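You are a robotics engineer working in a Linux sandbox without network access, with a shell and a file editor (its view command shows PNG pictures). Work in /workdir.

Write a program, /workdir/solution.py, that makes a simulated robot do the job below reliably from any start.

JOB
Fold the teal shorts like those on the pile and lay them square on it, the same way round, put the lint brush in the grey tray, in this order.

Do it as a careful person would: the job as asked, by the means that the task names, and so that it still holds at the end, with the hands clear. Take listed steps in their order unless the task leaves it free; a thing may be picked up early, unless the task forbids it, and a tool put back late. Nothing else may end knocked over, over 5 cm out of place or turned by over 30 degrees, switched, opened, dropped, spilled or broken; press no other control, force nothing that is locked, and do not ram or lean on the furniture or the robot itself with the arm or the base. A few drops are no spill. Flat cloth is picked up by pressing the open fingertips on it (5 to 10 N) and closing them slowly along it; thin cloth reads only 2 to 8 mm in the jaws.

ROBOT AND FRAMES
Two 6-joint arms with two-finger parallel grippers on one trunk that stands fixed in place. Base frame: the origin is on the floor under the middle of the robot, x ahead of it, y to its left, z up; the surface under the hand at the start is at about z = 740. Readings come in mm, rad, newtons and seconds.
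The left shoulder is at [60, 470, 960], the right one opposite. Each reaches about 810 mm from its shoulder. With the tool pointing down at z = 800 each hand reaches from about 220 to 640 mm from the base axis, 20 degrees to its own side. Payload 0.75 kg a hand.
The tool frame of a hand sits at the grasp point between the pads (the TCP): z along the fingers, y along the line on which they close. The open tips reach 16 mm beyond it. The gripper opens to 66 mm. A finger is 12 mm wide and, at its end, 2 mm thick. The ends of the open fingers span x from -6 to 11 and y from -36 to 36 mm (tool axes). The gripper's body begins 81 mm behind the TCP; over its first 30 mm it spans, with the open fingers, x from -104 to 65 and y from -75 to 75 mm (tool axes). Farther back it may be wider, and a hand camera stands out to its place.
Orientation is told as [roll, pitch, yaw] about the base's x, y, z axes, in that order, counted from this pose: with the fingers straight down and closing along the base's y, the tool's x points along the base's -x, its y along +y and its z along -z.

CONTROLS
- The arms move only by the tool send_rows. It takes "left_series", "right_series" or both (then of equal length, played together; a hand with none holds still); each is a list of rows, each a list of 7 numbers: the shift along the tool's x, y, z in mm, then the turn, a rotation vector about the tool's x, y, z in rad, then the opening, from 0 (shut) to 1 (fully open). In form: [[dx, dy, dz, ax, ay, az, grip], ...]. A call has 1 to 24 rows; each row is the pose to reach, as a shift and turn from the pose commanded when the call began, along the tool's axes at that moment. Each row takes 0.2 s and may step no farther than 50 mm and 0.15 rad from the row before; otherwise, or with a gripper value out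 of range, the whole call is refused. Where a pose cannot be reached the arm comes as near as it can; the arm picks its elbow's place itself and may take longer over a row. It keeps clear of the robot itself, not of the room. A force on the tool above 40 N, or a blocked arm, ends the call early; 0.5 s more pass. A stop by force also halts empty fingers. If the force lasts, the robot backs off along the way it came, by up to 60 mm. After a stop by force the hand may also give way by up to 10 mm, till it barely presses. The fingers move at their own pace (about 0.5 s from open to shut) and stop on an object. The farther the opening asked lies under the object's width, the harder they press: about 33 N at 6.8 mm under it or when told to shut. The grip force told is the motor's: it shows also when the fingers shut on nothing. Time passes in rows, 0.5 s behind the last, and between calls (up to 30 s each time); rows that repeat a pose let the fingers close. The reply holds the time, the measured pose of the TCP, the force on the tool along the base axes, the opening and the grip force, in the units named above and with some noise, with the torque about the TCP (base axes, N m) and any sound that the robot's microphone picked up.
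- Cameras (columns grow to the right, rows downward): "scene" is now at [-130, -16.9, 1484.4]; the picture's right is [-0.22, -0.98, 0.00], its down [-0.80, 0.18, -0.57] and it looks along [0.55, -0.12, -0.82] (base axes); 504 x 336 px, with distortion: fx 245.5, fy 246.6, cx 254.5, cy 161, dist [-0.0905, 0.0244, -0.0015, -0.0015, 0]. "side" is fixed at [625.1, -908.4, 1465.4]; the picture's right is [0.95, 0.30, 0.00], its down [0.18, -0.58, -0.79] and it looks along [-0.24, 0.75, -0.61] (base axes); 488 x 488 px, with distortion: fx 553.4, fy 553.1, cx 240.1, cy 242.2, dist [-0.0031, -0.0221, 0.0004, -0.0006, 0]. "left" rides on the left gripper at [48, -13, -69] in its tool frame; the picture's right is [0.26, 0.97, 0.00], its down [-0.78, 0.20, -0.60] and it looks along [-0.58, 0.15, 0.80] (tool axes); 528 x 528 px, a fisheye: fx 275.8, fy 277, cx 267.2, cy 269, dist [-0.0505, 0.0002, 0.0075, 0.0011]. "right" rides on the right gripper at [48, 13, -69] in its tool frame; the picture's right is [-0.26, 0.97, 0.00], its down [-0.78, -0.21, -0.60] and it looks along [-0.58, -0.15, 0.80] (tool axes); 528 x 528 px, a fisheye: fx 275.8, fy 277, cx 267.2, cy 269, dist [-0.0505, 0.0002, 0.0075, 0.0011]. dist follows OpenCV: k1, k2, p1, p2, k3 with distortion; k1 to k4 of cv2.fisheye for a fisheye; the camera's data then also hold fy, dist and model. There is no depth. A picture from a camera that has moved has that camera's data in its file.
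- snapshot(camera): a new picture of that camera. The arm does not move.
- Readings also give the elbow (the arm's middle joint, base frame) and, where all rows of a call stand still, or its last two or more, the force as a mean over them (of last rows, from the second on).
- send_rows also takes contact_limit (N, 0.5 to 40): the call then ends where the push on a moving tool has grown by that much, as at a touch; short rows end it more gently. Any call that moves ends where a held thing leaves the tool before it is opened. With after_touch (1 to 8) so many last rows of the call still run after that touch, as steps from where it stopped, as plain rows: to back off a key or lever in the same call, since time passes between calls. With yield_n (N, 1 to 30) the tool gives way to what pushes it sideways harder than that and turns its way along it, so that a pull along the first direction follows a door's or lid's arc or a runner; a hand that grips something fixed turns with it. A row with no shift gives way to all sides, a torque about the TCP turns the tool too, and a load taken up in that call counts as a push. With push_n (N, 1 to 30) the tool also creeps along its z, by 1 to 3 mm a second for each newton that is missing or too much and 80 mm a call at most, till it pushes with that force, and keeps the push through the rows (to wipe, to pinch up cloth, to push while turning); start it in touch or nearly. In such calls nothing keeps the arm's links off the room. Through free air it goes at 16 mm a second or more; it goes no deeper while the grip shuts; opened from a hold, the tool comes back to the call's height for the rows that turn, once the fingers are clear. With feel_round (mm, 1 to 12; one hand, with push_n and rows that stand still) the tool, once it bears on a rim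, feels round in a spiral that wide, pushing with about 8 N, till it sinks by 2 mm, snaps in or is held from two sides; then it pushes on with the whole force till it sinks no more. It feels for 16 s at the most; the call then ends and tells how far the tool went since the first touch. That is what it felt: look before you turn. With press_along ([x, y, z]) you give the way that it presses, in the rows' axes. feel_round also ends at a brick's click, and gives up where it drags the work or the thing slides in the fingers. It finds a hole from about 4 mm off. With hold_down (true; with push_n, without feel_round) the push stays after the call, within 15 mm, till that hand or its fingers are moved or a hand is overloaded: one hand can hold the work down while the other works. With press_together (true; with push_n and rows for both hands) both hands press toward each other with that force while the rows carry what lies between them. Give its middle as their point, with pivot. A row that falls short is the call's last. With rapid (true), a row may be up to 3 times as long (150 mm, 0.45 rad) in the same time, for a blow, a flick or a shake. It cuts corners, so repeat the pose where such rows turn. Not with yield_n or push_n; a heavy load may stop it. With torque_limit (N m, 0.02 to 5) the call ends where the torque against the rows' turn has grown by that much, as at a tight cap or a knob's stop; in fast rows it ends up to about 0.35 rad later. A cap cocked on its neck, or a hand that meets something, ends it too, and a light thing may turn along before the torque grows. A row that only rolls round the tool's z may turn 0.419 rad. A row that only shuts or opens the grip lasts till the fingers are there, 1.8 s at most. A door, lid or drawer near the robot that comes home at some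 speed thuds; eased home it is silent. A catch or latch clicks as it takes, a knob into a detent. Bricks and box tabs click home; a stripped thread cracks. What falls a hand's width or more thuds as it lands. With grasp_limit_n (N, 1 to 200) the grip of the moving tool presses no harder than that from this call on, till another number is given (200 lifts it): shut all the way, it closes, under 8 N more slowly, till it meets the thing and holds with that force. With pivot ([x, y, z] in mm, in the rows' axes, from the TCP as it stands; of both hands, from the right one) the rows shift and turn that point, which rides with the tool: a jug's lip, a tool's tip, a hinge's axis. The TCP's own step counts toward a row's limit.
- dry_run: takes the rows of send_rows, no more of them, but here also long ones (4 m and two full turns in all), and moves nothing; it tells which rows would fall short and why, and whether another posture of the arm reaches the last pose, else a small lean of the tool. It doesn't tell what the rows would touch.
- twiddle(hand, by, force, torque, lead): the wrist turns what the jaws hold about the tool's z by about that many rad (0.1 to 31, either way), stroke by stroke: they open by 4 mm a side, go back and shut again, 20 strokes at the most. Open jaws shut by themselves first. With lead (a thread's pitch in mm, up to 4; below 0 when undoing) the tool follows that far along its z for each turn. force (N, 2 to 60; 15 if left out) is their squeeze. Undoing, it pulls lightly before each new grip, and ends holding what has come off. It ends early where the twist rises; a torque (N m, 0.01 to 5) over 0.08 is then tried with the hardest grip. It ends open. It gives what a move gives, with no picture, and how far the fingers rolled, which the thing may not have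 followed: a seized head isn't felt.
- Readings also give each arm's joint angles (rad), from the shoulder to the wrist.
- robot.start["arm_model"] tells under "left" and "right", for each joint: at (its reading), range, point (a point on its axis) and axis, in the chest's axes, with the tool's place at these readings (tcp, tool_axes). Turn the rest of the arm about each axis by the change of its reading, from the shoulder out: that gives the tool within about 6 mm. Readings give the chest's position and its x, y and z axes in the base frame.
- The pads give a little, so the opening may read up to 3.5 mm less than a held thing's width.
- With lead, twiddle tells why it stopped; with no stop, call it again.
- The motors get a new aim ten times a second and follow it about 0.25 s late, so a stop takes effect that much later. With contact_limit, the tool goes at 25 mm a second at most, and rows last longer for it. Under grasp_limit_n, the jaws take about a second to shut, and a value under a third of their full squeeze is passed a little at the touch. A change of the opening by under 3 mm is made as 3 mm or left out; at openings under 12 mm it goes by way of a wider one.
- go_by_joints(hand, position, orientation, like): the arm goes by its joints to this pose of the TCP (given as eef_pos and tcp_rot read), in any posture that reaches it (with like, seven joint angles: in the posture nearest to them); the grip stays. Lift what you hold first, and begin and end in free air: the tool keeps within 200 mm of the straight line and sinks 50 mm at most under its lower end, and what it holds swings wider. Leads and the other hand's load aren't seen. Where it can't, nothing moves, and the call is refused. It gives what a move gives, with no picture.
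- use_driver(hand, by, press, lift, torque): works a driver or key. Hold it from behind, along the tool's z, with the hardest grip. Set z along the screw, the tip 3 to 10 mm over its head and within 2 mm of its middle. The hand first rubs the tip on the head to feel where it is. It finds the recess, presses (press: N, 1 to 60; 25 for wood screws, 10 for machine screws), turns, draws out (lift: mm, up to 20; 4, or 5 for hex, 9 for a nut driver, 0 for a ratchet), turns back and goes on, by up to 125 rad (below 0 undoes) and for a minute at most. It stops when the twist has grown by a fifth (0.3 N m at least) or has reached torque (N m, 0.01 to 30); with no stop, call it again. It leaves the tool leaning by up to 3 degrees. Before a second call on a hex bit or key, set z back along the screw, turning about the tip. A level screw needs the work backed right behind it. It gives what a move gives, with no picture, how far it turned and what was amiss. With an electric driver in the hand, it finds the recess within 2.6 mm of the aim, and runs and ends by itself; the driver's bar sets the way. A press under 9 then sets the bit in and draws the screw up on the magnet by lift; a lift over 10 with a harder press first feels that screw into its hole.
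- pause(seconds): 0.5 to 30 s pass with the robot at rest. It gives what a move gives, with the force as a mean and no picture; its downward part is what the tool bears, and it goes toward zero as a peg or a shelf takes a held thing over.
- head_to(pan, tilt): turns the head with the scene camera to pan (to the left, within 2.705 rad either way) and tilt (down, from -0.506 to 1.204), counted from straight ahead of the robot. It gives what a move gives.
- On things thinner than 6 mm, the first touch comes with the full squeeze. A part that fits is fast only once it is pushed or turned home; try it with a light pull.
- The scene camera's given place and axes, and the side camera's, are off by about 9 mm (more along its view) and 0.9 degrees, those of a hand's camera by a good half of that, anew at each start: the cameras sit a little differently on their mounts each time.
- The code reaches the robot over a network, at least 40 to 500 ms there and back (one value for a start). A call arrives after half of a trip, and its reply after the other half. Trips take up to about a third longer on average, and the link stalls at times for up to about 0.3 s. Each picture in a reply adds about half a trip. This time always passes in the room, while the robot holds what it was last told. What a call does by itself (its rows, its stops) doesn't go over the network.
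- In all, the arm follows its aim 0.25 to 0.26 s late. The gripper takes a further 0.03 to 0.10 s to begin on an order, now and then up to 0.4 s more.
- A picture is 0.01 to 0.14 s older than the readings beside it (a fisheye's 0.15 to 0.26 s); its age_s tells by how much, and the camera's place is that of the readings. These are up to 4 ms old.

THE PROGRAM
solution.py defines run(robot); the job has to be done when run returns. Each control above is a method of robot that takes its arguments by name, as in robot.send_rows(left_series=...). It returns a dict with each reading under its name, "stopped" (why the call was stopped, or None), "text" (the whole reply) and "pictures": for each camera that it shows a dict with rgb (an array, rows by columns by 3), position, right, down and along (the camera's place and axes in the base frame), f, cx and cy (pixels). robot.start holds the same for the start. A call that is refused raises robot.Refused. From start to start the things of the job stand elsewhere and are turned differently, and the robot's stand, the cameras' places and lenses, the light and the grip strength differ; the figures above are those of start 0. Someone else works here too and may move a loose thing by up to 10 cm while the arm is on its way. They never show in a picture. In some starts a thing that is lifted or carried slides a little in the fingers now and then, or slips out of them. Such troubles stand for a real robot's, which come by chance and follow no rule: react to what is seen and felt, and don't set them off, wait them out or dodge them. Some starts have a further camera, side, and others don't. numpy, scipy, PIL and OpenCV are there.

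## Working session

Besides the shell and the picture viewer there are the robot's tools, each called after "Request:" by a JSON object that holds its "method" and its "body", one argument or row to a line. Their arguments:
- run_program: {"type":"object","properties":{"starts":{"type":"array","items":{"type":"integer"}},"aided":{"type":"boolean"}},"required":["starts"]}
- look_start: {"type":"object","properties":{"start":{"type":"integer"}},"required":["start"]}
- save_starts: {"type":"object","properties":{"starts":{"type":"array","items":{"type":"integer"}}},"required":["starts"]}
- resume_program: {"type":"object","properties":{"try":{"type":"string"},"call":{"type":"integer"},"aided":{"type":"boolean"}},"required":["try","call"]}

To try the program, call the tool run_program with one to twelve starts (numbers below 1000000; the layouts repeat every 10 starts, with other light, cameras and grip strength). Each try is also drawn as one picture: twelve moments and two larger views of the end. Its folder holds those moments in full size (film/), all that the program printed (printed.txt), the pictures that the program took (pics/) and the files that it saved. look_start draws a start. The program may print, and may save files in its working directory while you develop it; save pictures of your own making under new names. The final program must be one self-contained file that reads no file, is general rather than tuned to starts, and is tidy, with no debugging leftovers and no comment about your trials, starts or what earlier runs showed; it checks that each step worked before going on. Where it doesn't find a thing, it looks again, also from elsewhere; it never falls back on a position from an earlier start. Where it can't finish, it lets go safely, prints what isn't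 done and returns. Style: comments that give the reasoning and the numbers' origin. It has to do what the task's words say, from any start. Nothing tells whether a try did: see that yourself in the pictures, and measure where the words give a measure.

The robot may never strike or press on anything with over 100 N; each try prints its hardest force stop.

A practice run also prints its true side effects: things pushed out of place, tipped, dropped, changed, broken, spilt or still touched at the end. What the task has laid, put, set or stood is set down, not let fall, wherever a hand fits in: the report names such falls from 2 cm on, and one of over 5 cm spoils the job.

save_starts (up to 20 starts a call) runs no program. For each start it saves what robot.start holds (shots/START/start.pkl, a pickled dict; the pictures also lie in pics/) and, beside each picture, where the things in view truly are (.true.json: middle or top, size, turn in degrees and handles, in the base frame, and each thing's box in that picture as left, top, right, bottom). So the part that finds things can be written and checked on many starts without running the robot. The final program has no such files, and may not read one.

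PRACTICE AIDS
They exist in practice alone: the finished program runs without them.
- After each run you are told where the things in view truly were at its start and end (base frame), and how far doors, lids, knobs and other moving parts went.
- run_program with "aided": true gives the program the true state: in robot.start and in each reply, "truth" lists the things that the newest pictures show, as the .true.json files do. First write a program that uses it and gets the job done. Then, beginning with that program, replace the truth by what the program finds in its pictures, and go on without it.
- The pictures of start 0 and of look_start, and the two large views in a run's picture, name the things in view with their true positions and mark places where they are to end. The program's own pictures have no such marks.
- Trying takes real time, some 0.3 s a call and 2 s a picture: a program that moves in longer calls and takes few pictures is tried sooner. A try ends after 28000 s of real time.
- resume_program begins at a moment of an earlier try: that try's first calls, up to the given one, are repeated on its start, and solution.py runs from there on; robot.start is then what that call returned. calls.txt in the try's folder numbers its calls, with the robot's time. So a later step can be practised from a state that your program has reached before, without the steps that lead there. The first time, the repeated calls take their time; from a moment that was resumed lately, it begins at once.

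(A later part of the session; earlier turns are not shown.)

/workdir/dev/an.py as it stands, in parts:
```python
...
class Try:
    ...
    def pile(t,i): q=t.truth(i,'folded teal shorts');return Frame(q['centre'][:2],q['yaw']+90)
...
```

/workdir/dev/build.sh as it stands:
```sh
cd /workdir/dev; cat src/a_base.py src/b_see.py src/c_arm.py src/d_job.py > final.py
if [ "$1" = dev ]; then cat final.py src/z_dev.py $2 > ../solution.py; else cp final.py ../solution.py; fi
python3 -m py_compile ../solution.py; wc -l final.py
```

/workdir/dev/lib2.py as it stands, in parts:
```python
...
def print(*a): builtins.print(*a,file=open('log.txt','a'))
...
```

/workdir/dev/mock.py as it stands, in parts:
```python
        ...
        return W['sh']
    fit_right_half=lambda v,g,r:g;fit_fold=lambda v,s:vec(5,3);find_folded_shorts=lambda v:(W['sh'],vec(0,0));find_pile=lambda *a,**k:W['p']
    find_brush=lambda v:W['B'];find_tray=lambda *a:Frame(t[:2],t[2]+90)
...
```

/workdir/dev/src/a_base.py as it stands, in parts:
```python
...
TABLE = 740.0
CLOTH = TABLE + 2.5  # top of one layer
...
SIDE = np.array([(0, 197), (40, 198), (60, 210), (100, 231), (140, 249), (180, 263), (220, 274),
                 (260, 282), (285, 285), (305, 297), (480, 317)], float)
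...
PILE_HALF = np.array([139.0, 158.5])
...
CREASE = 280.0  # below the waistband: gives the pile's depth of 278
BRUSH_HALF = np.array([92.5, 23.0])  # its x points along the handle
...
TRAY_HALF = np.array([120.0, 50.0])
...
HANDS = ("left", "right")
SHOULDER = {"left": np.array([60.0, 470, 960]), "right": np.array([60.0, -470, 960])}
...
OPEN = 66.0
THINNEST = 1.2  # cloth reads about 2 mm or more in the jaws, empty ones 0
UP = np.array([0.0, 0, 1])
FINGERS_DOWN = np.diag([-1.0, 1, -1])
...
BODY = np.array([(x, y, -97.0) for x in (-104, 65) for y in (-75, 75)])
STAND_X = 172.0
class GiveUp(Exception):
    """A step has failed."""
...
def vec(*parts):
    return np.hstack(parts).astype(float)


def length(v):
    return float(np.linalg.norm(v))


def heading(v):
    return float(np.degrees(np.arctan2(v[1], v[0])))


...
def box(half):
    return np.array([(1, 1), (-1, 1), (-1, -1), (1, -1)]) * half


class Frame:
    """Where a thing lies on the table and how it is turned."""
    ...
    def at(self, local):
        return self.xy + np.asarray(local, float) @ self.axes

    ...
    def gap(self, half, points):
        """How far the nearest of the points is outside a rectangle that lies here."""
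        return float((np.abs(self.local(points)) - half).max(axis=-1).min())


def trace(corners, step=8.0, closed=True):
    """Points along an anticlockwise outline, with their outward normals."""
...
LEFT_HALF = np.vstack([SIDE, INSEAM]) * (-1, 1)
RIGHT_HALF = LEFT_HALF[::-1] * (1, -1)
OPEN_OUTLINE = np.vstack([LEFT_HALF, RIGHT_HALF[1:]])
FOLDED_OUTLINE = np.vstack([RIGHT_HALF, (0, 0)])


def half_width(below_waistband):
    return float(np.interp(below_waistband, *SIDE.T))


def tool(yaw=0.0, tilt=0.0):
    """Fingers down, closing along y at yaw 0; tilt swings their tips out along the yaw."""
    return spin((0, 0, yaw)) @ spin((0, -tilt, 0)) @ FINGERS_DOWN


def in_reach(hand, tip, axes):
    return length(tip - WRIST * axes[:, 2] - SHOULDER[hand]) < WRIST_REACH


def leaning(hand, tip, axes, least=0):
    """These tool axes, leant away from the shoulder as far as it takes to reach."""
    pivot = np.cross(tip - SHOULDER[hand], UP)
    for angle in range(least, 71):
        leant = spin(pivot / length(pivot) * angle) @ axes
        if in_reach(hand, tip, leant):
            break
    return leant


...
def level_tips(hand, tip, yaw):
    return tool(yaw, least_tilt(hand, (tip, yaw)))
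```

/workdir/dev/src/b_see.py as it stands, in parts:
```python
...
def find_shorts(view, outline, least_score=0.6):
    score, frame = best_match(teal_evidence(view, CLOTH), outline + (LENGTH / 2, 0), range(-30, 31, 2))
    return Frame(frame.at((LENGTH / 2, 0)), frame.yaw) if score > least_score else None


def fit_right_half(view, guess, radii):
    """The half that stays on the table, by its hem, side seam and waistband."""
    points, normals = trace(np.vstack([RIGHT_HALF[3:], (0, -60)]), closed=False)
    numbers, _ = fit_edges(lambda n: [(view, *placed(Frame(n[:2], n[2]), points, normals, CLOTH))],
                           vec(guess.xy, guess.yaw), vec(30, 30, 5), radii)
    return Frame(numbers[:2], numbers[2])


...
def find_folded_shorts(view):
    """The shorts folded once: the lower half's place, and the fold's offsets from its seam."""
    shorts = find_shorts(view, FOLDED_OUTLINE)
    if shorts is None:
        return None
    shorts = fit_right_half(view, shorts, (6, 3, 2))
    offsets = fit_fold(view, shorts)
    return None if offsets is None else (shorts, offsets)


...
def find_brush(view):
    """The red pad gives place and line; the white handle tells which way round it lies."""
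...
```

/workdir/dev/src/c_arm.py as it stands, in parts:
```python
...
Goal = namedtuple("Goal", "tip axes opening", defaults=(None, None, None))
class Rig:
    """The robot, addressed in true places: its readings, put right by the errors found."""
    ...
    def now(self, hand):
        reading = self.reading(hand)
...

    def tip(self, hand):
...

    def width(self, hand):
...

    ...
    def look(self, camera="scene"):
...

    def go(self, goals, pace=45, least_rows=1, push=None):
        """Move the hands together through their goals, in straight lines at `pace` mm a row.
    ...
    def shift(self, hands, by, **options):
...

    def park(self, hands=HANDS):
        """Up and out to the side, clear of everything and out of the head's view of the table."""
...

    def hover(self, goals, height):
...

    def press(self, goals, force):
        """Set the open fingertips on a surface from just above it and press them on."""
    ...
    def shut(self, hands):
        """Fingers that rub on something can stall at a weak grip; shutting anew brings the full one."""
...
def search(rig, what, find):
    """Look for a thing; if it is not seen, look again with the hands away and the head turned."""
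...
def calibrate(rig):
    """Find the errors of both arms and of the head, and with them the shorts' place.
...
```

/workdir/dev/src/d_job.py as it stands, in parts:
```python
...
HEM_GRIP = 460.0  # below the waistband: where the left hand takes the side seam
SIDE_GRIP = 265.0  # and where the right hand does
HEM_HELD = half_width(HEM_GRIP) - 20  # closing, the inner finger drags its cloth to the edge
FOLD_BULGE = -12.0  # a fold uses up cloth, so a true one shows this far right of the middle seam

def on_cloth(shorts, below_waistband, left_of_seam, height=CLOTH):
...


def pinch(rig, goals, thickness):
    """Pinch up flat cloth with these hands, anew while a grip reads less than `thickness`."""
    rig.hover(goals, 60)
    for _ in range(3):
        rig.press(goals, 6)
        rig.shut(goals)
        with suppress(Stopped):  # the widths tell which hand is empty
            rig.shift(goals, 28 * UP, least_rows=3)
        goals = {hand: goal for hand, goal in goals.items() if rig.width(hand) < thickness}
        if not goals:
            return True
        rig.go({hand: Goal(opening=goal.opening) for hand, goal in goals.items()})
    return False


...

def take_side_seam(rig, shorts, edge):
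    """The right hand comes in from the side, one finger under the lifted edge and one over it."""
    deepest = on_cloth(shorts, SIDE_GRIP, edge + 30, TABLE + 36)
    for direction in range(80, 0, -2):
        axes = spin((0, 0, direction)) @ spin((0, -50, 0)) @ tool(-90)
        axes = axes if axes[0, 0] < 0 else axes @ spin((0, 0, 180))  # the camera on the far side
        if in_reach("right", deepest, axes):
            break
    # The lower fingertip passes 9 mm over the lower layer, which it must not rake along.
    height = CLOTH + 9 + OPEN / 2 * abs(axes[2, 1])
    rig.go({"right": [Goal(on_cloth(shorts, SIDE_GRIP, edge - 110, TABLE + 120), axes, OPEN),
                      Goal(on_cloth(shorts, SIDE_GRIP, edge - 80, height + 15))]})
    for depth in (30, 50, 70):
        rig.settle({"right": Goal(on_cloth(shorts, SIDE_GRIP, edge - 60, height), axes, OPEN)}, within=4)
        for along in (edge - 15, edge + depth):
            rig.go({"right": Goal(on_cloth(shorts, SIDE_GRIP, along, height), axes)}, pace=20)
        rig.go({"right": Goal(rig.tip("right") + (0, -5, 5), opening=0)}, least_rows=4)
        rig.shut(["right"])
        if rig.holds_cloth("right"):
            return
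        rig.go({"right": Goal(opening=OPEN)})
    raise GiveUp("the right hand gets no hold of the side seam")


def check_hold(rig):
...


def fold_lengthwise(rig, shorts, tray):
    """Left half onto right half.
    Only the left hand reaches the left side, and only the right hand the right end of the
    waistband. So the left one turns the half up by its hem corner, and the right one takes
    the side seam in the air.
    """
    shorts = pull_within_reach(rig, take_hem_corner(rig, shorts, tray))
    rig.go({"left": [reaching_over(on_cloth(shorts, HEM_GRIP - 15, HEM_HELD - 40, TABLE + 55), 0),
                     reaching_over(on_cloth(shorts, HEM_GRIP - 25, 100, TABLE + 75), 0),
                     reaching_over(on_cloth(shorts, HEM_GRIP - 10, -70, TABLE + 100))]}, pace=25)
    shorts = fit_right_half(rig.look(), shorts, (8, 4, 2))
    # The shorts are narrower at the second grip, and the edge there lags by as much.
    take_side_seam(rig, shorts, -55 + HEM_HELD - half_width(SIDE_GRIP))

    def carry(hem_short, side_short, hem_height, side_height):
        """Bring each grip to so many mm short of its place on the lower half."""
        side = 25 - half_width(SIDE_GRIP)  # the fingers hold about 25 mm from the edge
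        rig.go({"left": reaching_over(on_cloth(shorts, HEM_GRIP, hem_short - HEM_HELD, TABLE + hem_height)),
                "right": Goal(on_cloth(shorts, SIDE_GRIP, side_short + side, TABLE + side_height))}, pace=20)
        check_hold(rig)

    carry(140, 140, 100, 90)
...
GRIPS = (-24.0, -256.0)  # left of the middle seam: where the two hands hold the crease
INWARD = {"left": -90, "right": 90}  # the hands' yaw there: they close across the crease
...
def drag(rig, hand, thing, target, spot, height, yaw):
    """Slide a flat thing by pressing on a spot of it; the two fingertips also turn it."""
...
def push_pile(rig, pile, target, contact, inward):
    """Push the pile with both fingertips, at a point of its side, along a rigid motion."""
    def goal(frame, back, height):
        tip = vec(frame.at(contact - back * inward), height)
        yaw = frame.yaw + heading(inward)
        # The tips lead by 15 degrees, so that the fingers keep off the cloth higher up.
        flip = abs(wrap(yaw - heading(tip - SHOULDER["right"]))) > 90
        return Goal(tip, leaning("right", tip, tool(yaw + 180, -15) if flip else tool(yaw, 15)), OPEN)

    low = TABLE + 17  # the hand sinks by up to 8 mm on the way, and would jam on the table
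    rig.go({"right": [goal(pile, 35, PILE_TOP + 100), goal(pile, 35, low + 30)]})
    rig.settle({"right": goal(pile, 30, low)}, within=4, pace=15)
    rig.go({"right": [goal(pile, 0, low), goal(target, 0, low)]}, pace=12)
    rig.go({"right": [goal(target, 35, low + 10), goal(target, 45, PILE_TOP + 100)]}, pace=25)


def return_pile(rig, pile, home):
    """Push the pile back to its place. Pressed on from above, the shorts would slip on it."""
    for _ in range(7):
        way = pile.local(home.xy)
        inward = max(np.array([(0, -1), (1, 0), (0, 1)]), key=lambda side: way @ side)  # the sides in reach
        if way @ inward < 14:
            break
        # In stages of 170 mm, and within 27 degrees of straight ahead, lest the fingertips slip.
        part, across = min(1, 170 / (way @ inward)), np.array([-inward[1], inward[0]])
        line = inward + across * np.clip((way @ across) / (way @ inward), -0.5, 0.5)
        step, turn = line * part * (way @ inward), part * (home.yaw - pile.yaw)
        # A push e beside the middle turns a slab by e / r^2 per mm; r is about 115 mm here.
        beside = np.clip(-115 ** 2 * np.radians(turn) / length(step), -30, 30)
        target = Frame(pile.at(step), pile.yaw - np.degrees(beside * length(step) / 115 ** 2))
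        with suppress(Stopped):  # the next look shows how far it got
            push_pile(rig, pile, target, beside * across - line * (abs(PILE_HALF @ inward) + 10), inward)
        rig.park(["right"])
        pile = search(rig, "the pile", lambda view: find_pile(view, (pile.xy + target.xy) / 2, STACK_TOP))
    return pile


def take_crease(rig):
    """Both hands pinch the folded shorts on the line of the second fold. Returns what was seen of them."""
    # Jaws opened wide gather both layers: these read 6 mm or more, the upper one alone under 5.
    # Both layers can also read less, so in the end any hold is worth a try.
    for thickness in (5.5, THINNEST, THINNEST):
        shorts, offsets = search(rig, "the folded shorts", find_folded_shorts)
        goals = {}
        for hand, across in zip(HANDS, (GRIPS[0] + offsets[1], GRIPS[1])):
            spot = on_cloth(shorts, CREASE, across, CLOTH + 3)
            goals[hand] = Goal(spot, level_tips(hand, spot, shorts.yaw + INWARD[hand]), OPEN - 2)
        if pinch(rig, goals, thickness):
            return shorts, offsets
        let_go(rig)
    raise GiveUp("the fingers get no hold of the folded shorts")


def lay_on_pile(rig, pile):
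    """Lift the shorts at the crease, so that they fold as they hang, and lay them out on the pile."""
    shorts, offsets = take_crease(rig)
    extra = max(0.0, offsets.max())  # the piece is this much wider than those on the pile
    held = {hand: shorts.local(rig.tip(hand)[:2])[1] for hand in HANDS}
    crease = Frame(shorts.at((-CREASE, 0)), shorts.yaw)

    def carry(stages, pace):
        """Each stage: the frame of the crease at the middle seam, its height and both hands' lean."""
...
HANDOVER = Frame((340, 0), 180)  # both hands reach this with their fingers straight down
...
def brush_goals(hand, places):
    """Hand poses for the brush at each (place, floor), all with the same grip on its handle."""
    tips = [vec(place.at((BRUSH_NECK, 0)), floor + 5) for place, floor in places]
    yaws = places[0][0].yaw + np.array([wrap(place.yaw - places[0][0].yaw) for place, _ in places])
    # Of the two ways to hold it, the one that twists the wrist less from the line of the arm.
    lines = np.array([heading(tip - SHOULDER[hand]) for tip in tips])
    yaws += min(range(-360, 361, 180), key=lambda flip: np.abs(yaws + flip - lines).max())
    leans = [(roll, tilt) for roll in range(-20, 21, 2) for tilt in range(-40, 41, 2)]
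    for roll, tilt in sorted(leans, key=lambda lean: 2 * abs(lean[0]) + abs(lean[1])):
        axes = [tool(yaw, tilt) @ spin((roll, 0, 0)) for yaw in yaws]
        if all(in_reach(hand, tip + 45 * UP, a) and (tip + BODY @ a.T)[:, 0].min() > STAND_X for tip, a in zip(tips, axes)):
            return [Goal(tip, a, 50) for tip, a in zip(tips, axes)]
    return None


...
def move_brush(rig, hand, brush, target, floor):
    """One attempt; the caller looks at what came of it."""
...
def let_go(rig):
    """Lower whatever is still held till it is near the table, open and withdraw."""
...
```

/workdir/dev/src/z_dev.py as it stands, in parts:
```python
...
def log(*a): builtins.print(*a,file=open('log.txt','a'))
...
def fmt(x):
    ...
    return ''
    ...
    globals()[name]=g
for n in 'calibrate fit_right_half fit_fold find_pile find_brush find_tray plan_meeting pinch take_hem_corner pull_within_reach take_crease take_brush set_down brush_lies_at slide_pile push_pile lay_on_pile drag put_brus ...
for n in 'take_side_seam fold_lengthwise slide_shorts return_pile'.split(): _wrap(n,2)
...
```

```bash
cd /workdir; python3 - <<'E'
import glob,re
for d in sorted(glob.glob('runs/01[4-7]_start*'),key=lambda d:(d[5:8],int(d.split('start')[1]))):
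    L=open(d+'/log.txt').read().splitlines()
    out=[];cur=None
    for i,l in enumerate(L):
        if l.startswith('> pinch'): cur=[]
        elif l.startswith(('< pinch','! pinch')) and cur is not None: out.append(' '.join(cur));cur=None
        elif cur is not None:
            m=re.search(r'\] ([lr]) 3  \[ *([-\d.]+) +([-\d.]+) +([-\d.]+) *\].* w ([\d.]+) ([\d.]+)',l)
            if m and float(m[4])>755 and float(m[5])<20: cur.append(f'{m[1]}{m[5]}/{float(m[6]):.0f}')
    if d[5:8]!='015': print(d[5:].replace('_start',' '),' | '.join(out))
E
```

```text
014 0 l1.8/33 | l3.5/33
014 1 l2.2/28 | l8.1/28
014 2 l2.4/21 | l8.7/15
014 3 l2.0/24 | 
014 4 l2.0/33 | l4.0/33
014 5 l0.0/26 l3.0/33 | l2.3/33
014 6 l2.3/33 | l3.8/33
014 7 l2.6/22 | l4.2/22
014 8 l1.8/26 | 
014 9 l1.9/33 | l2.2/33
016 20 l0.0/26 l2.6/32 | l6.4/24
016 21 l2.2/31 | l7.4/29
016 22 l2.3/33 | l6.8/21
016 23 l2.2/33 | l7.1/30
016 24 l0.0/26 l3.4/33 | l7.1/18
016 25 l2.1/27 | 
016 26 l2.0/33 | l7.5/23
016 27 l2.6/33 | 
016 28 l2.3/33 | l6.1/18
016 29 l2.0/33 | l7.6/25
017 30 l2.4/22 | l8.0/19
017 31 l2.2/33 | l7.8/28
017 32 l0.0/21 l1.9/27 | l0.0/19 l3.1/27
017 33 l2.0/21 | l7.8/14
017 34 l2.2/28 | l7.4/25
017 35 l1.9/22 | l8.6/17
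017 36 l2.4/25 | l7.6/13
017 37 l2.0/22 | 
017 38 l2.3/33 | l7.0/22
017 39 l1.9/29 | l6.8/25
017 40 l0.0/26 l4.2/34 | l0.0/26 l1.5/33 | l4.2/33 l4.8/33 l4.8/33 | l6.5/20
017 42 l0.0/24 l0.0/23 l2.3/33 | l0.0/17 l0.0/24 l2.7/33
```

```bash
cd /workdir; for s in 32 42; do sed -n '/> take_hem_corner/,$p' runs/017_start$s/log.txt | grep -E '#|^<|^>|\] l [13]  .* w [0-9]\.' | cut -c1-120 | head -22; done;  for s in 20 24; do sed -n '/< calibrate/,/< pinch/p' runs/016_start$s/log.txt | grep -E '#|^<|^>|\] l [134] .* w ([0-9]\.|4)' | cut -c1-120 | head -22; done
```

```text
> take_hem_corner  F(699,15,0.4) F(333,406,13.2)
> drag  right F(699,15,0.4) F(747,-17,0.4) (-70.0,-140.0) 742.5 30.0
< drag None
   #13 SH [[255,286,744],[261,-334,742],[742,-222,745],[736,173,750]] n[740,-22,742] top757 B(245,-437,751,-101,t0) T(33
< fit_right_half F(751,-16,-0.3)
> pinch   1.2
      [68.1] l 1  [291.6 295.7 740.7] e [ 0.3 -1.7 -0.1] F [-3.7  0.1 12.3] w 0.0 21.4 
      [69.5] l 3  [288.1 300.3 760. ] e [-3.5  4.6 -8.6] F [ 3.1 -1.4 -6.5] w 0.0 21.3 
      [78.7] l 1  [293.4 293.5 741. ] e [-1.  -2.7  0.1] F [ 0.5 -1.7 13.7] w 2.5 26.7 
      [80.1] l 3  [290.3 297.  761. ] e [-3.1  3.5 -8.1] F [ 3.4 -4.  -6.3] w 1.9 26.9 
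< pinch True
   #14 SH [[265,310,775],[262,-329,744],[723,-201,745],[727,189,750]] n[725,-4,742] top782 B(245,-437,751,-101,t0) T(333
< fit_right_half F(731,17,2.9)
> let_go 
< let_go None
   #15 SH [[255,316,745],[262,-329,744],[724,-201,745],[727,189,750]] n[725,-4,742] top757 B(245,-437,751,-101,t0) T(333
< fit_right_half F(731,17,2.9)
> drag  right F(731,17,2.9) F(747,8,2.9) (-70.0,-140.0) 742.5 30.0
< drag None
   #16 SH [[263,303,745],[259,-324,742],[738,-211,745],[738,184,749]] n[739,-11,742] top757 B(245,-437,751,-101,t0) P(46
< fit_right_half F(746,-3,-0.0)
> drag  right F(746,-3,-0.0) F(755,-9,-0.0) (-70.0,-140.0) 742.5 30.0
> take_hem_corner  F(701,16,0.5) F(335,406,13.3)
> drag  right F(701,16,0.5) F(750,-15,0.5) (-70.0,-140.0) 742.5 30.0
< drag None
   #13 SH [[258,289,744],[258,-330,742],[741,-223,745],[738,172,749]] n[740,-24,742] top757 B(245,-437,751,-101,t0) T(33
< fit_right_half F(756,-16,-0.8)
> pinch   1.2
      [68.3] l 1  [298.3 299.  740.6] e [-1.1 -2.3  0. ] F [-3.6  0.5 12.3] w 0.0 24.0 
      [69.7] l 3  [295.1 302.5 760. ] e [-3.2  3.5 -8.6] F [ 3.8 -2.8 -5.4] w 0.0 24.2 
      [79.2] l 1  [301.2 300.  741.5] e [ 0.5 -2.2  0.4] F [-4.   1.2  7.1] w 0.0 23.4 
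      [80.7] l 3  [298.4 302.3 762.2] e [-2.8  2.3 -7.3] F [ 2.  -0.7 -5.7] w 0.0 23.4 
      [90.1] l 1  [299.7 301.2 741.1] e [ 0.1 -0.9  0. ] F [-0.9  0.3 13.8] w 2.7 32.6 
      [91.5] l 3  [295.6 303.5 760.2] e [-4.1  2.4 -8.9] F [ 3.4 -3.  -6.3] w 2.3 32.9 
< pinch True
   #14 SH [[266,320,767],[259,-321,745],[719,-196,745],[723,197,750]] n[722,3,742] top776 B(245,-437,751,-101,t0) T(333,
< fit_right_half F(732,26,3.0)
> let_go 
< let_go None
   #15 SH [[260,327,744],[259,-321,744],[719,-196,745],[723,197,750]] n[722,3,742] top758 B(245,-437,751,-101,t0) T(333,
< fit_right_half F(732,26,3.0)
> drag  right F(732,26,3.0) F(761,9,3.0) (-70.0,-140.0) 742.5 30.0
< drag None
   #16 SH [[283,305,744],[262,-317,742],[745,-215,745],[748,180,749]] n[748,-16,742] top758 B(245,-437,751,-101,t0) P(46
< calibrate F(746,-40,-0.0)
< find_tray F(543,344,10.0)
> fold_lengthwise  F(746,-40,-0.0) F(543,344,10.0)
> take_hem_corner  F(746,-40,-0.0) F(543,344,10.0)
> pinch  
      [41.4] l 3  [285.7 270.9 741.5] e [-1.3  1.   1. ] F [1.  0.8 5.9] w 41.9 0.1 
      [42.7] l 4 P [285.9 270.8 741. ] e [ 0.2 -0.1 -0.5] F [-1.1  2.6 11.9] w 41.9 0.1 
      [43.9] l 1  [285.5 269.7 741.3] e [-0.4 -1.1  0.3] F [-2.   1.  12.5] w 0.0 24.9 
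      [45.1] l 3  [281.6 273.5 760. ] e [-3.9  3.7 -9.3] F [ 2.1 -1.6 -5.6] w 0.0 25.8 
      [46.1] l 1  [282.7 273.7 761.3] e [1.  0.2 1.3] F [ 2.5 -3.1 -4.7] w 41.6 0.1 
      [46.9] l 1  [286.  271.4 760.3] e [-0.2 -0.3  1.8] F [ 2.5 -1.  -1.2] w 41.6 0.0 
      [50.1] l 3  [287.1 271.  741.7] e [-0.4  0.   1.2] F [ 0.9 -0.9  4.7] w 41.6 0.0 
      [51.5] l 4 P [287.  270.9 741. ] e [-0.1 -0.1 -0.7] F [ 0.7  1.5 10.9] w 41.3 0.1 
      [52.4] l 1  [286.2 269.1 741.1] e [-0.8 -1.7  0.1] F [-1.6  1.  10.8] w 2.6 31.7 
      [53.6] l 3  [283.8 272.7 761.9] e [-2.4  3.5 -7.2] F [ 4.  -3.5 -5.8] w 2.6 31.6 
< pinch None
< calibrate F(695,102,-0.5)
< find_tray F(469,518,0.1)
> fold_lengthwise  F(695,102,-0.5) F(469,518,0.1)
> take_hem_corner  F(695,102,-0.5) F(469,518,0.1)
> pinch  
      [45.7] l 3  [239.9 418.5 743.7] e [2.7 0.2 3.2] F [-3.6  0.4  3.5] w 41.9 0.1 
      [47.2] l 4 P [240.5 418.3 740.6] e [ 0.5 -0.2 -3.1] F [-2.   0.3  4.2] w 41.9 0.0 
      [48.7] l 4 P [240.7 418.5 738.6] e [ 0.2  0.2 -2. ] F [-3.3  0.3 10.4] w 41.9 0.0 
      [50.1] l 4 P [240.8 418.5 738.5] e [ 0.1  0.  -0.1] F [-2.8  1.  10.4] w 41.9 0.0 
      [51.2] l 1  [241.3 417.6 738.7] e [ 0.5 -0.9  0.2] F [-3.1  0.2  9.3] w 0.0 25.6 
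      [52.4] l 3  [238.1 418.5 762.2] e [-3.3  0.9 -4.4] F [-0.9 -0.7 -5.6] w 0.0 26.0 
      [53.9] l 1  [238.2 418.6 762.5] e [0.1 0.1 0.2] F [ 1.7 -1.   1.8] w 41.9 0.0 
      [54.8] l 1  [241.6 417.3 761.6] e [ 3.2 -0.7  3.1] F [-0.1  0.3  1.9] w 41.9 0.1 
      [57.1] l 3  [240.3 417.7 740.6] e [-0.1  0.1  0.1] F [-0.8  0.   4.2] w 41.9 0.1 
      [58.5] l 4 P [240.2 417.7 738.5] e [-0.1  0.  -2.1] F [-1.   0.  11.4] w 41.5 0.1 
      [60.0] l 4 P [240.2 417.8 738.5] e [ 0.  0. -0.] F [-1.2  0.1 10.5] w 41.5 0.1 
      [61.3] l 1  [240.3 418.1 738.7] e [0.1 0.3 0.2] F [ 0.5 -0.4 12.2] w 4.3 32.7 
      [62.5] l 3  [238.6 417.1 763.1] e [-1.7 -1.  -3.6] F [ 3.1 -0.8 -6. ] w 3.4 33.2 
< pinch None
```

```bash
cd /workdir; sed -n '/< fold_lengthwise/,/< take_crease/p' runs/017_start40/log.txt | grep -E '#|^<|^>|\] [lr] [13]  .* w [0-9]\.|\] l (9|1[0-9])' | cut -c1-135 | grep -v find_ | head -60
```

```text
< fold_lengthwise None
   #24 SH [[199,-174,756],[192,-221,701],[657,-158,745],[661,-96,763]] n[677,36,742] top767 B(282,-457,751,-87,t0) P(584,-539,10) P(577
< fit_right_half F(689,41,-5.8)
< fit_fold [16.7 14.6]
< plan_meeting (F(450,-230,20.0),F(689,276,0.0))
> slide_shorts  F(689,41,-5.8) F(689,276,0.0)
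> drag  left F(689,41,-5.8) F(689,276,0.0) (-255.0,-45.0) 745.5 -90.0
      [180.1] l 14  [440.6  34.  804.6] e [ 10.2  12.  -10.9] F [-8.8 10.8  0.8] w 66.0 0.1 
      [197.5] l 14  [ 272.8  589.3 1007.9] e [-17.2   1.8  -2.1] F [ 1.   0.8 -4.7] w 66.0 0.2 
< drag None
< slide_shorts None
   #30 SH [[217,18,759],[194,-34,724],[665,58,745],[666,121,764]] n[679,252,742] top767 B(282,-457,751,-87,t0) P(584,-539,10) P(577,-53
> slide_pile  F(591,-545,10.0) F(450,-230,20.0)
> drag  right F(591,-545,10.0) F(450,-230,20.0) [-12.1  48.5] 772.0 10.1
< drag None
   #31 SH [[217,18,759],[194,-34,724],[665,58,745],[666,121,764]] n[679,252,742] top767 B(282,-457,751,-87,t0) T(544,366,3)
< slide_pile F(454,-241,15.8)
> lay_on_pile  F(454,-241,15.8)
> take_crease 
< fit_right_half F(686,262,-1.6)
< fit_fold [16.3 21.1]
> pinch   5.5
      [227.8] l 15  [413.4 274.5 803.6] e [ 7.3  7.5 -1.9] F [-6.9  3.8  2. ] w 66.0 0.1 
      [244.4] l 1  [406.8 268.1 743.4] e [ 0.4 -0.1 -0.1] F [-0.8 -0.1  8.2] w 4.5 33.2 
      [244.4] r 1  [401.1  16.3 737.9] e [ 0.7  2.1 -0.1] F [1.4 2.3 8.8] w 5.2 5.4 
      [246.0] r 1  [401.2  16.4 737.9] e [0.1 0.2 0. ] F [5.7 9.2 9.7] w 4.8 8.2 
      [247.3] r 1  [401.1  16.2 738.1] e [-0.1 -0.2  0.2] F [-6.4 -8.1  7. ] w 4.0 33.6 
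      [248.8] l 3  [402.6 270.7 759.8] e [ -4.2   2.6 -11.6] F [ 4.8 -3.5 -6.7] w 4.2 33.0 
      [248.8] r 3  [396.8  10.3 741.8] e [ -4.3  -5.9 -24.3] F [10.5 15.  -5.3] w 4.0 33.3 
      [266.0] l 1  [408.2 264.  743.5] e [ 0.2 -0.6  0.3] F [-3.8  1.7  6.8] w 4.8 33.2 
      [266.0] r 1  [400.4  21.4 738.1] e [0.6 3.6 0. ] F [-4.3 -4.7  7.6] w 6.8 5.0 
      [267.1] r 1  [400.5  21.3 738.1] e [ 0.2 -0.1 -0. ] F [1.5 1.9 9.6] w 3.8 19.9 
      [268.2] r 1  [400.6  21.3 738.1] e [0.1 0.  0. ] F [2.2 2.3 8.7] w 3.8 20.0 
      [269.6] l 3  [402.7 265.9 759.1] e [ -5.6   1.8 -12.4] F [ 2.4 -3.1 -5.9] w 4.8 33.2 
      [269.6] r 3  [394.9  14.8 740.2] e [ -5.8  -6.5 -25.9] F [ 3.4  5.5 -5.3] w 3.5 19.6 
      [283.6] l 1  [407.  268.8 743.4] e [ 1.3  1.  -0.2] F [-1.4  1.4  7.3] w 4.8 33.4 
      [283.6] r 1  [399.7  19.  738.1] e [-0.2  3.4  0.4] F [-3.4 -3.1  8.9] w 3.2 32.6 
      [285.1] l 3  [400.3 269.9 759.6] e [ -6.7   1.1 -11.8] F [ 3.5 -2.8 -7. ] w 4.8 32.8 
      [285.1] r 3  [394.3  11.5 739.9] e [ -5.4  -7.4 -26.2] F [ 3.6  7.5 -5.7] w 3.2 33.1 
< pinch False
> let_go 
      [291.9] l 17  [ 277.9  583.8 1007.4] e [-12.1  -3.7  -2.6] F [ 0.1  0.3 -4. ] w 63.5 0.0 
< let_go None
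   #33 SH [[252,31,759],[267,-46,754],[587,62,745],[587,134,767]] n[596,261,742] top787 B(282,-457,751,-87,t0) T(544,366,3)
< fit_right_half F(700,329,8.8)
< fit_fold [-43.9   3.2]
> pinch   1.2
      [297.1] l 16  [437.5 275.3 805.2] e [10.8  9.9 -0.3] F [-6.8  3.7  2.5] w 63.5 0.0 
      [307.9] l 1  [426.7 261.2 752. ] e [ 1.2 -1.9  0.4] F [-5.   2.9 10.3] w 7.0 22.0 
      [307.9] r 1  [460.6  36.1 742.6] e [-2.1  1.9 -0.5] F [-2.7 -1.4  7.2] w 2.0 33.2 
      [309.3] l 3  [421.5 263.7 764.9] e [ -5.1   2.5 -15.1] F [ 4.9 -3.  -6.6] w 6.5 19.6 
      [309.3] r 3  [456.5  30.1 744.1] e [ -4.1  -6.  -26.5] F [ 9.3  9.7 -5.7] w 2.0 33.1 
< pinch True
< take_crease (F(700,329,8.8),[-43.9   3.2])
```

```bash
cd /workdir/dev; cp -r src src_c5; python3 - <<'E'
import re
def sub(f,a,b):
    s=open(f).read();assert s.count(a)==1,(f,a,s.count(a));open(f,'w').write(s.replace(a,b))
A,B,D,Z='src/a_base.py','src/b_see.py','src/d_job.py','src/z_dev.py'
sub(A,'''FOLDED_OUTLINE = np.vstack([RIGHT_HALF, (0, 0)])
''','''FOLDED_OUTLINE = np.vstack([RIGHT_HALF, (0, 0)])
RIGHT_EDGE = np.vstack([RIGHT_HALF[3:], (0, -60)])  # inseam, hem, side seam and waistband: the half that stays
LEFT_LEG = LEFT_HALF[len(SIDE) - 2:len(SIDE) + 2]
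''')
sub(A,'''def leaning(hand''','''def clears_stand(tip, axes):
    return (tip + BODY @ axes.T)[:, 0].min() > STAND_X


def leaning(hand''')
sub(B,'''def fit_right_half(view, guess, radii):
    """The half that stays on the table, by its hem, side seam and waistband."""
    points, normals = trace(np.vstack([RIGHT_HALF[3:], (0, -60)]), closed=False)
''','''def fit_part(view, guess, edge, radii):
    """The shorts' place as told by a part of their edge; the rest may be lifted or askew."""
    points, normals = trace(edge, closed=False)
''')
sub(B,"shorts = fit_right_half(view, shorts, (6, 3, 2))","shorts = fit_part(view, shorts, RIGHT_EDGE, (6, 3, 2))")
s=open(D).read()
a=s.index('def pinch(');b=s.index('def take_side_seam')
s=s[:a]+'''def pinch(rig, goals, thickness=THINNEST):
    """Pinch up flat cloth with these hands. True if they all hold some.

    A grip that reads less than `thickness` is taken anew, but only once: each pinch bunches the cloth.
    """
    rig.hover(goals, 60)
    for least in (thickness, THINNEST, THINNEST):
        rig.press(goals, 6)
        rig.shut(goals)
        with suppress(Stopped):  # the widths tell which hand is empty
            rig.shift(goals, 28 * UP, least_rows=3)
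        goals = {hand: goal for hand, goal in goals.items() if rig.width(hand) < least}
        if not goals:
            return True
        rig.go({hand: Goal(opening=goal.opening) for hand, goal in goals.items()})
    return False


def reaching_over(tip, least=30):
    """The left hand's pose: leant over to reach, and tilted inwards if its body would meet the stand."""
    for tilt in range(0, -31, -3):
        axes = leaning("left", tip, tool(0, tilt), least)
        if clears_stand(tip, axes):
            break
    return Goal(tip, axes)


def refit(view, shorts):
    return fit_part(view, find_shorts(view, OPEN_OUTLINE, 0.3) or shorts, RIGHT_EDGE, (10, 5, 3, 2))


def take_hem_corner(rig, shorts, tray):
    """The left hand pinches its corner. Returns the shorts' place."""
    grip = half_width(HEM_GRIP) - 5  # with the outer finger just off the cloth, no strip turns over
    leg = shorts
    for _ in range(5):
        # That finger needs 20 mm of room from the tray. Else the shorts are first slid away from
        # it, and away from the robot too, since the next step brings them nearer.
        lacking = 20 - tray.gap(TRAY_HALF, on_cloth(leg, HEM_GRIP, grip + 21)[:2])
        if lacking > 2:
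            drag(rig, "right", shorts, Frame(shorts.at((1.5 * lacking, -lacking)), shorts.yaw), (-70, -140), CLOTH, 30)
        else:
            # Tilted inwards, the gripper's body keeps off the stand.
            held = pinch(rig, {"left": Goal(on_cloth(leg, HEM_GRIP, grip), tool(leg.yaw, -12), 42)})
            before, shorts = shorts, refit(rig.look(), shorts)
            if held and length(shorts.xy - before.xy) < 55:  # pinching draws them by up to 45 mm; more is someone's doing
                return shorts
            let_go(rig)
        view = rig.look()
        shorts = refit(view, shorts)
        leg = fit_part(view, shorts, LEFT_LEG, (10, 5, 3, 2))  # it lags when the rest is moved
    raise GiveUp("the left hand gets no hold of the hem")


def pull_within_reach(rig, shorts):
    """Pull the shorts to the left till the left hand can bring its corner to the other one."""
    for _ in range(3):
        # The left hand reaches 750 mm at table height. The shorts follow by about 3/4 of a pull.
        short = length(on_cloth(shorts, HEM_GRIP, -HEM_HELD)[:2] - SHOULDER["left"][:2]) - 750
        if short < 8:
            break
        rig.go({"left": Goal(vec(rig.tip("left")[:2], TABLE + PULL[1]))}, pace=20)
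        rig.shift(["left"], vec(PULL[0], 1, 0) * (1.3 * short + 5), pace=15)
        shorts = refit(rig.look(), shorts)
    return shorts


'''+s[b:]
s=s.replace("shorts = fit_right_half(rig.look(), shorts, (8, 4, 2))","shorts = fit_part(rig.look(), shorts, RIGHT_EDGE, (8, 4, 2))")
s=s.replace("FOLD_BULGE = -12.0","PULL = [0.3, 70]\nFOLD_BULGE = -12.0")
open(D,'w').write(s)
sub(D,'''        rig.go({"left": reaching_over(on_cloth(shorts, HEM_GRIP, hem_short - HEM_HELD, TABLE + hem_height)),
                "right": Goal(on_cloth(shorts, SIDE_GRIP, side_short + side, TABLE + side_height))}, pace=20)
        check_hold(rig)
''','''        goals = {"left": reaching_over(on_cloth(shorts, HEM_GRIP, hem_short - HEM_HELD, TABLE + hem_height)),
                 "right": Goal(on_cloth(shorts, SIDE_GRIP, side_short + side, TABLE + side_height))}
        rig.go(goals, pace=20)
        if length(rig.tip("right") - goals["right"].tip) > 12:  # where one arm falls short, both stop
            rig.go({"right": goals["right"]}, pace=20)
        check_hold(rig)
''')
s=open(D).read()
a=s.index('    # Jaws opened wide gather both layers');b=s.index('def lay_on_pile')
s=s[:a]+'''    shorts, offsets = search(rig, "the folded shorts", find_folded_shorts)
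    goals = {}
    for hand, across in zip(HANDS, (GRIPS[0] + offsets[1], GRIPS[1])):
        spot = on_cloth(shorts, CREASE, across, CLOTH + 3)
        goals[hand] = Goal(spot, level_tips(hand, spot, shorts.yaw + INWARD[hand]), OPEN - 2)
    # Jaws opened wide gather both layers: these mostly read 6 mm or more, the upper one alone under 5.
    if not pinch(rig, goals, 5.5):
        raise GiveUp("the fingers get no hold of the folded shorts")
    return shorts, offsets


'''+s[b:]
open(D,'w').write(s)
sub(D,'''    low = TABLE + 17  # the hand sinks by up to 8 mm on the way, and would jam on the table
''','''    low = TABLE + 13  # the hand sinks by up to 8 mm on the way, and would jam on the table
''')
sub(D,'''    rig.go({"right": [goal(pile, 0, low), goal(target, 0, low)]}, pace=12)
''','''    for frame in (pile, target):
        rig.go({"right": goal(frame, 0, low)}, pace=12)
''')
sub(D,'''        with suppress(Stopped):  # the next look shows how far it got
            push_pile(rig, pile, target, beside * across - line * (abs(PILE_HALF @ inward) + 10), inward)
''','''        contact = beside * across - line * (abs(PILE_HALF @ inward) + 10)
        # If the brush lies where the fingers come down, it is taken halfway to the tray now.
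        brush, lane = find_brush(rig.look()), Frame(pile.at(contact - 20 * inward), pile.yaw + heading(inward))
        if brush and lane.gap((20, OPEN / 2), brush.at(trace(box(BRUSH_HALF))[0])) < 20:
            move_brush(rig, "right", brush, HANDOVER, TABLE)
            continue
        with suppress(Stopped):  # the next look shows how far it got
            push_pile(rig, pile, target, contact, inward)
''')
sub(D,"    for _ in range(7):\n        way = pile.local","    for _ in range(9):\n        way = pile.local")
sub(D,"in_reach(hand, tip + 45 * UP, a) and (tip + BODY @ a.T)[:, 0].min() > STAND_X for","in_reach(hand, tip + 45 * UP, a) and clears_stand(tip, a) for")
sub(Z,"calibrate fit_right_half","calibrate fit_part")
s=open('mock.py').read().replace("fit_right_half=lambda v,g,r:g","fit_part=lambda v,g,e,r:g");open('mock.py','w').write(s)
E
sh build.sh dev; python3 mock.py 2>&1 | cut -c1-330
```

```text
1140 final.py
0 96 207 {'shift/lay_on_pilel': (528, 157, 899), 'let_go/stackl': (528, 157, 899), 'park/let_gol': (314, 166, 1011), 'push': [(517, -386, 14), (584, -539, 10)]}
1 94 194 {'push': [(526, -364, 6), (531, -381, 5)]}
2 103 218 {'shift/lay_on_pilel': (471, 162, 891), 'let_go/stackl': (471, 162, 891), 'park/let_gol': (294, 164, 1020), 'push': [(453, -368, 9), (470, -484, 9)]}
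3 95 202 {'park/let_gol': (361, 167, 977), 'push': [(556, -359, 13), (614, -459, 10)]}
4 94 196 {'shift/lay_on_pilel': (528, 157, 899), 'let_go/stackl': (528, 157, 899), 'park/let_gol': (314, 166, 1011), 'push': [(545, -376, 12), (569, -413, 10)]}
5 109 225 {'shift/lay_on_pilel': (528, 157, 899), 'let_go/stackl': (528, 157, 899), 'park/let_gol': (314, 166, 1011), 'push': [(572, -366, 14), (636, -439, 12)]}
6 95 199 {'shift/lay_on_pilel': (471, 162, 891), 'let_go/stackl': (471, 162, 891), 'park/let_gol': (294, 164, 1020), 'push': [(478, -364, 0), (500, -438, -5)]}
7 115 236 {'park/runr': (603, 288, 1115), 'shift/lay_on_pilel': (471, 162, 891), 'let_go/stackl': (471, 162, 891), 'park/let_gol': (294, 164, 1020), 'push': [(543, -352, 4), (623, -385, 1), (625, -402, 2)]}
8 94 196 {'park/let_gol': (301, 164, 1008), 'push': [(552, -342, -5), (564, -374, -9)]}
9 97 205 {'carry/fold_lengthwisel': (589, 172, 743), 'fold_lengthwise/runl': (591, 172, 751), 'shift/lay_on_pilel': (528, 157, 899), 'let_go/stackl': (528, 157, 899), 'park/let_gol': (314, 166, 1011), 'push': [(520, -385, 15), (572, -498, 12)]}
```

```bash
cd /workdir/dev; python3 - <<'E'
def sub(f,a,b):
    s=open(f).read();assert s.count(a)==1,(f,a,s.count(a));open(f,'w').write(s.replace(a,b))
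A,B,D,Z='src/a_base.py','src/b_see.py','src/d_job.py','src/z_dev.py'
s=open(D).read()
a=s.index('def reaching_over');b=s.index('def refit')
s=s[:a]+'''def reaching_over(tip, least=30):
    """The left hand's pose across the robot's front. Nearer to the stand the arm only passes higher up."""
    tip = vec(tip[:2], max(tip[2], TABLE + 0.85 * (310 - tip[0])))
    return Goal(tip, leaning("left", tip, FINGERS_DOWN, least))


'''+s[b:]
open(D,'w').write(s)
sub(A,'''def clears_stand(tip, axes):
    return (tip + BODY @ axes.T)[:, 0].min() > STAND_X


''','')
sub(D,"in_reach(hand, tip + 45 * UP, a) and clears_stand(tip, a) for","in_reach(hand, tip + 45 * UP, a) and (tip + BODY @ a.T)[:, 0].min() > STAND_X for")
E
cat > x_pull.py <<'E'
def run(robot):
    k=int(abs(sum(robot.start['left_eef_pos'])+sum(robot.start['right_eef_pos']))*10+robot.start['pictures']['scene']['f']*100)%3
    PULL[:]=[(0.3,70),(0.3,130),(0.65,120)][k];log('VARIANT',PULL)
    rig=Rig(robot)
    try:
        shorts=calibrate(rig);rig.park();tray=search(rig,'tray',find_tray);fold_lengthwise(rig,shorts,tray)
        log('RESULT',fmt(find_folded_shorts(rig.look())))
    except GiveUp as e: log('GIVEUP',e)
E
sh build.sh dev x_pull.py; python3 mock.py 2>&1 | grep -o "^[0-9] \|'[a-z_]*/\?fold_len[^)]*)\|'fold_len[^)]*)" | tr '\n' ' '
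```

```text
1133 final.py
0  'fold_lengthwise/runl': (568, 152, 886) 'carry/fold_lengthwisel': (584, 152, 796) 'park/fold_lengthwisel': (447, 167, 935) 1  'fold_lengthwise/runl': (563, 155, 933) 'carry/fold_lengthwisel': (570, 155, 843) 'park/fold_lengthwisel': (469, 167, 965) 2  'fold_lengthwise/runl': (574, 146, 919) 'carry/fold_lengthwisel': (584, 146, 829) 'park/fold_lengthwisel': (452, 163, 963) 3  4  'fold_lengthwise/runl': (563, 155, 933) 'carry/fold_lengthwisel': (570, 155, 843) 'park/fold_lengthwisel': (469, 167, 965) 5  6  'fold_lengthwise/runl': (573, 151, 908) 'carry/fold_lengthwisel': (584, 151, 818) 'park/fold_lengthwisel': (455, 166, 952) 7  8  'fold_lengthwise/runl': (563, 155, 933) 'carry/fold_lengthwisel': (570, 155, 843) 'park/fold_lengthwisel': (469, 167, 965) 9  'fold_lengthwise/runl': (571, 134, 904) 'carry/fold_lengthwisel': (584, 134, 814) 'park/fold_lengthwisel': (400, 163, 971) 
```

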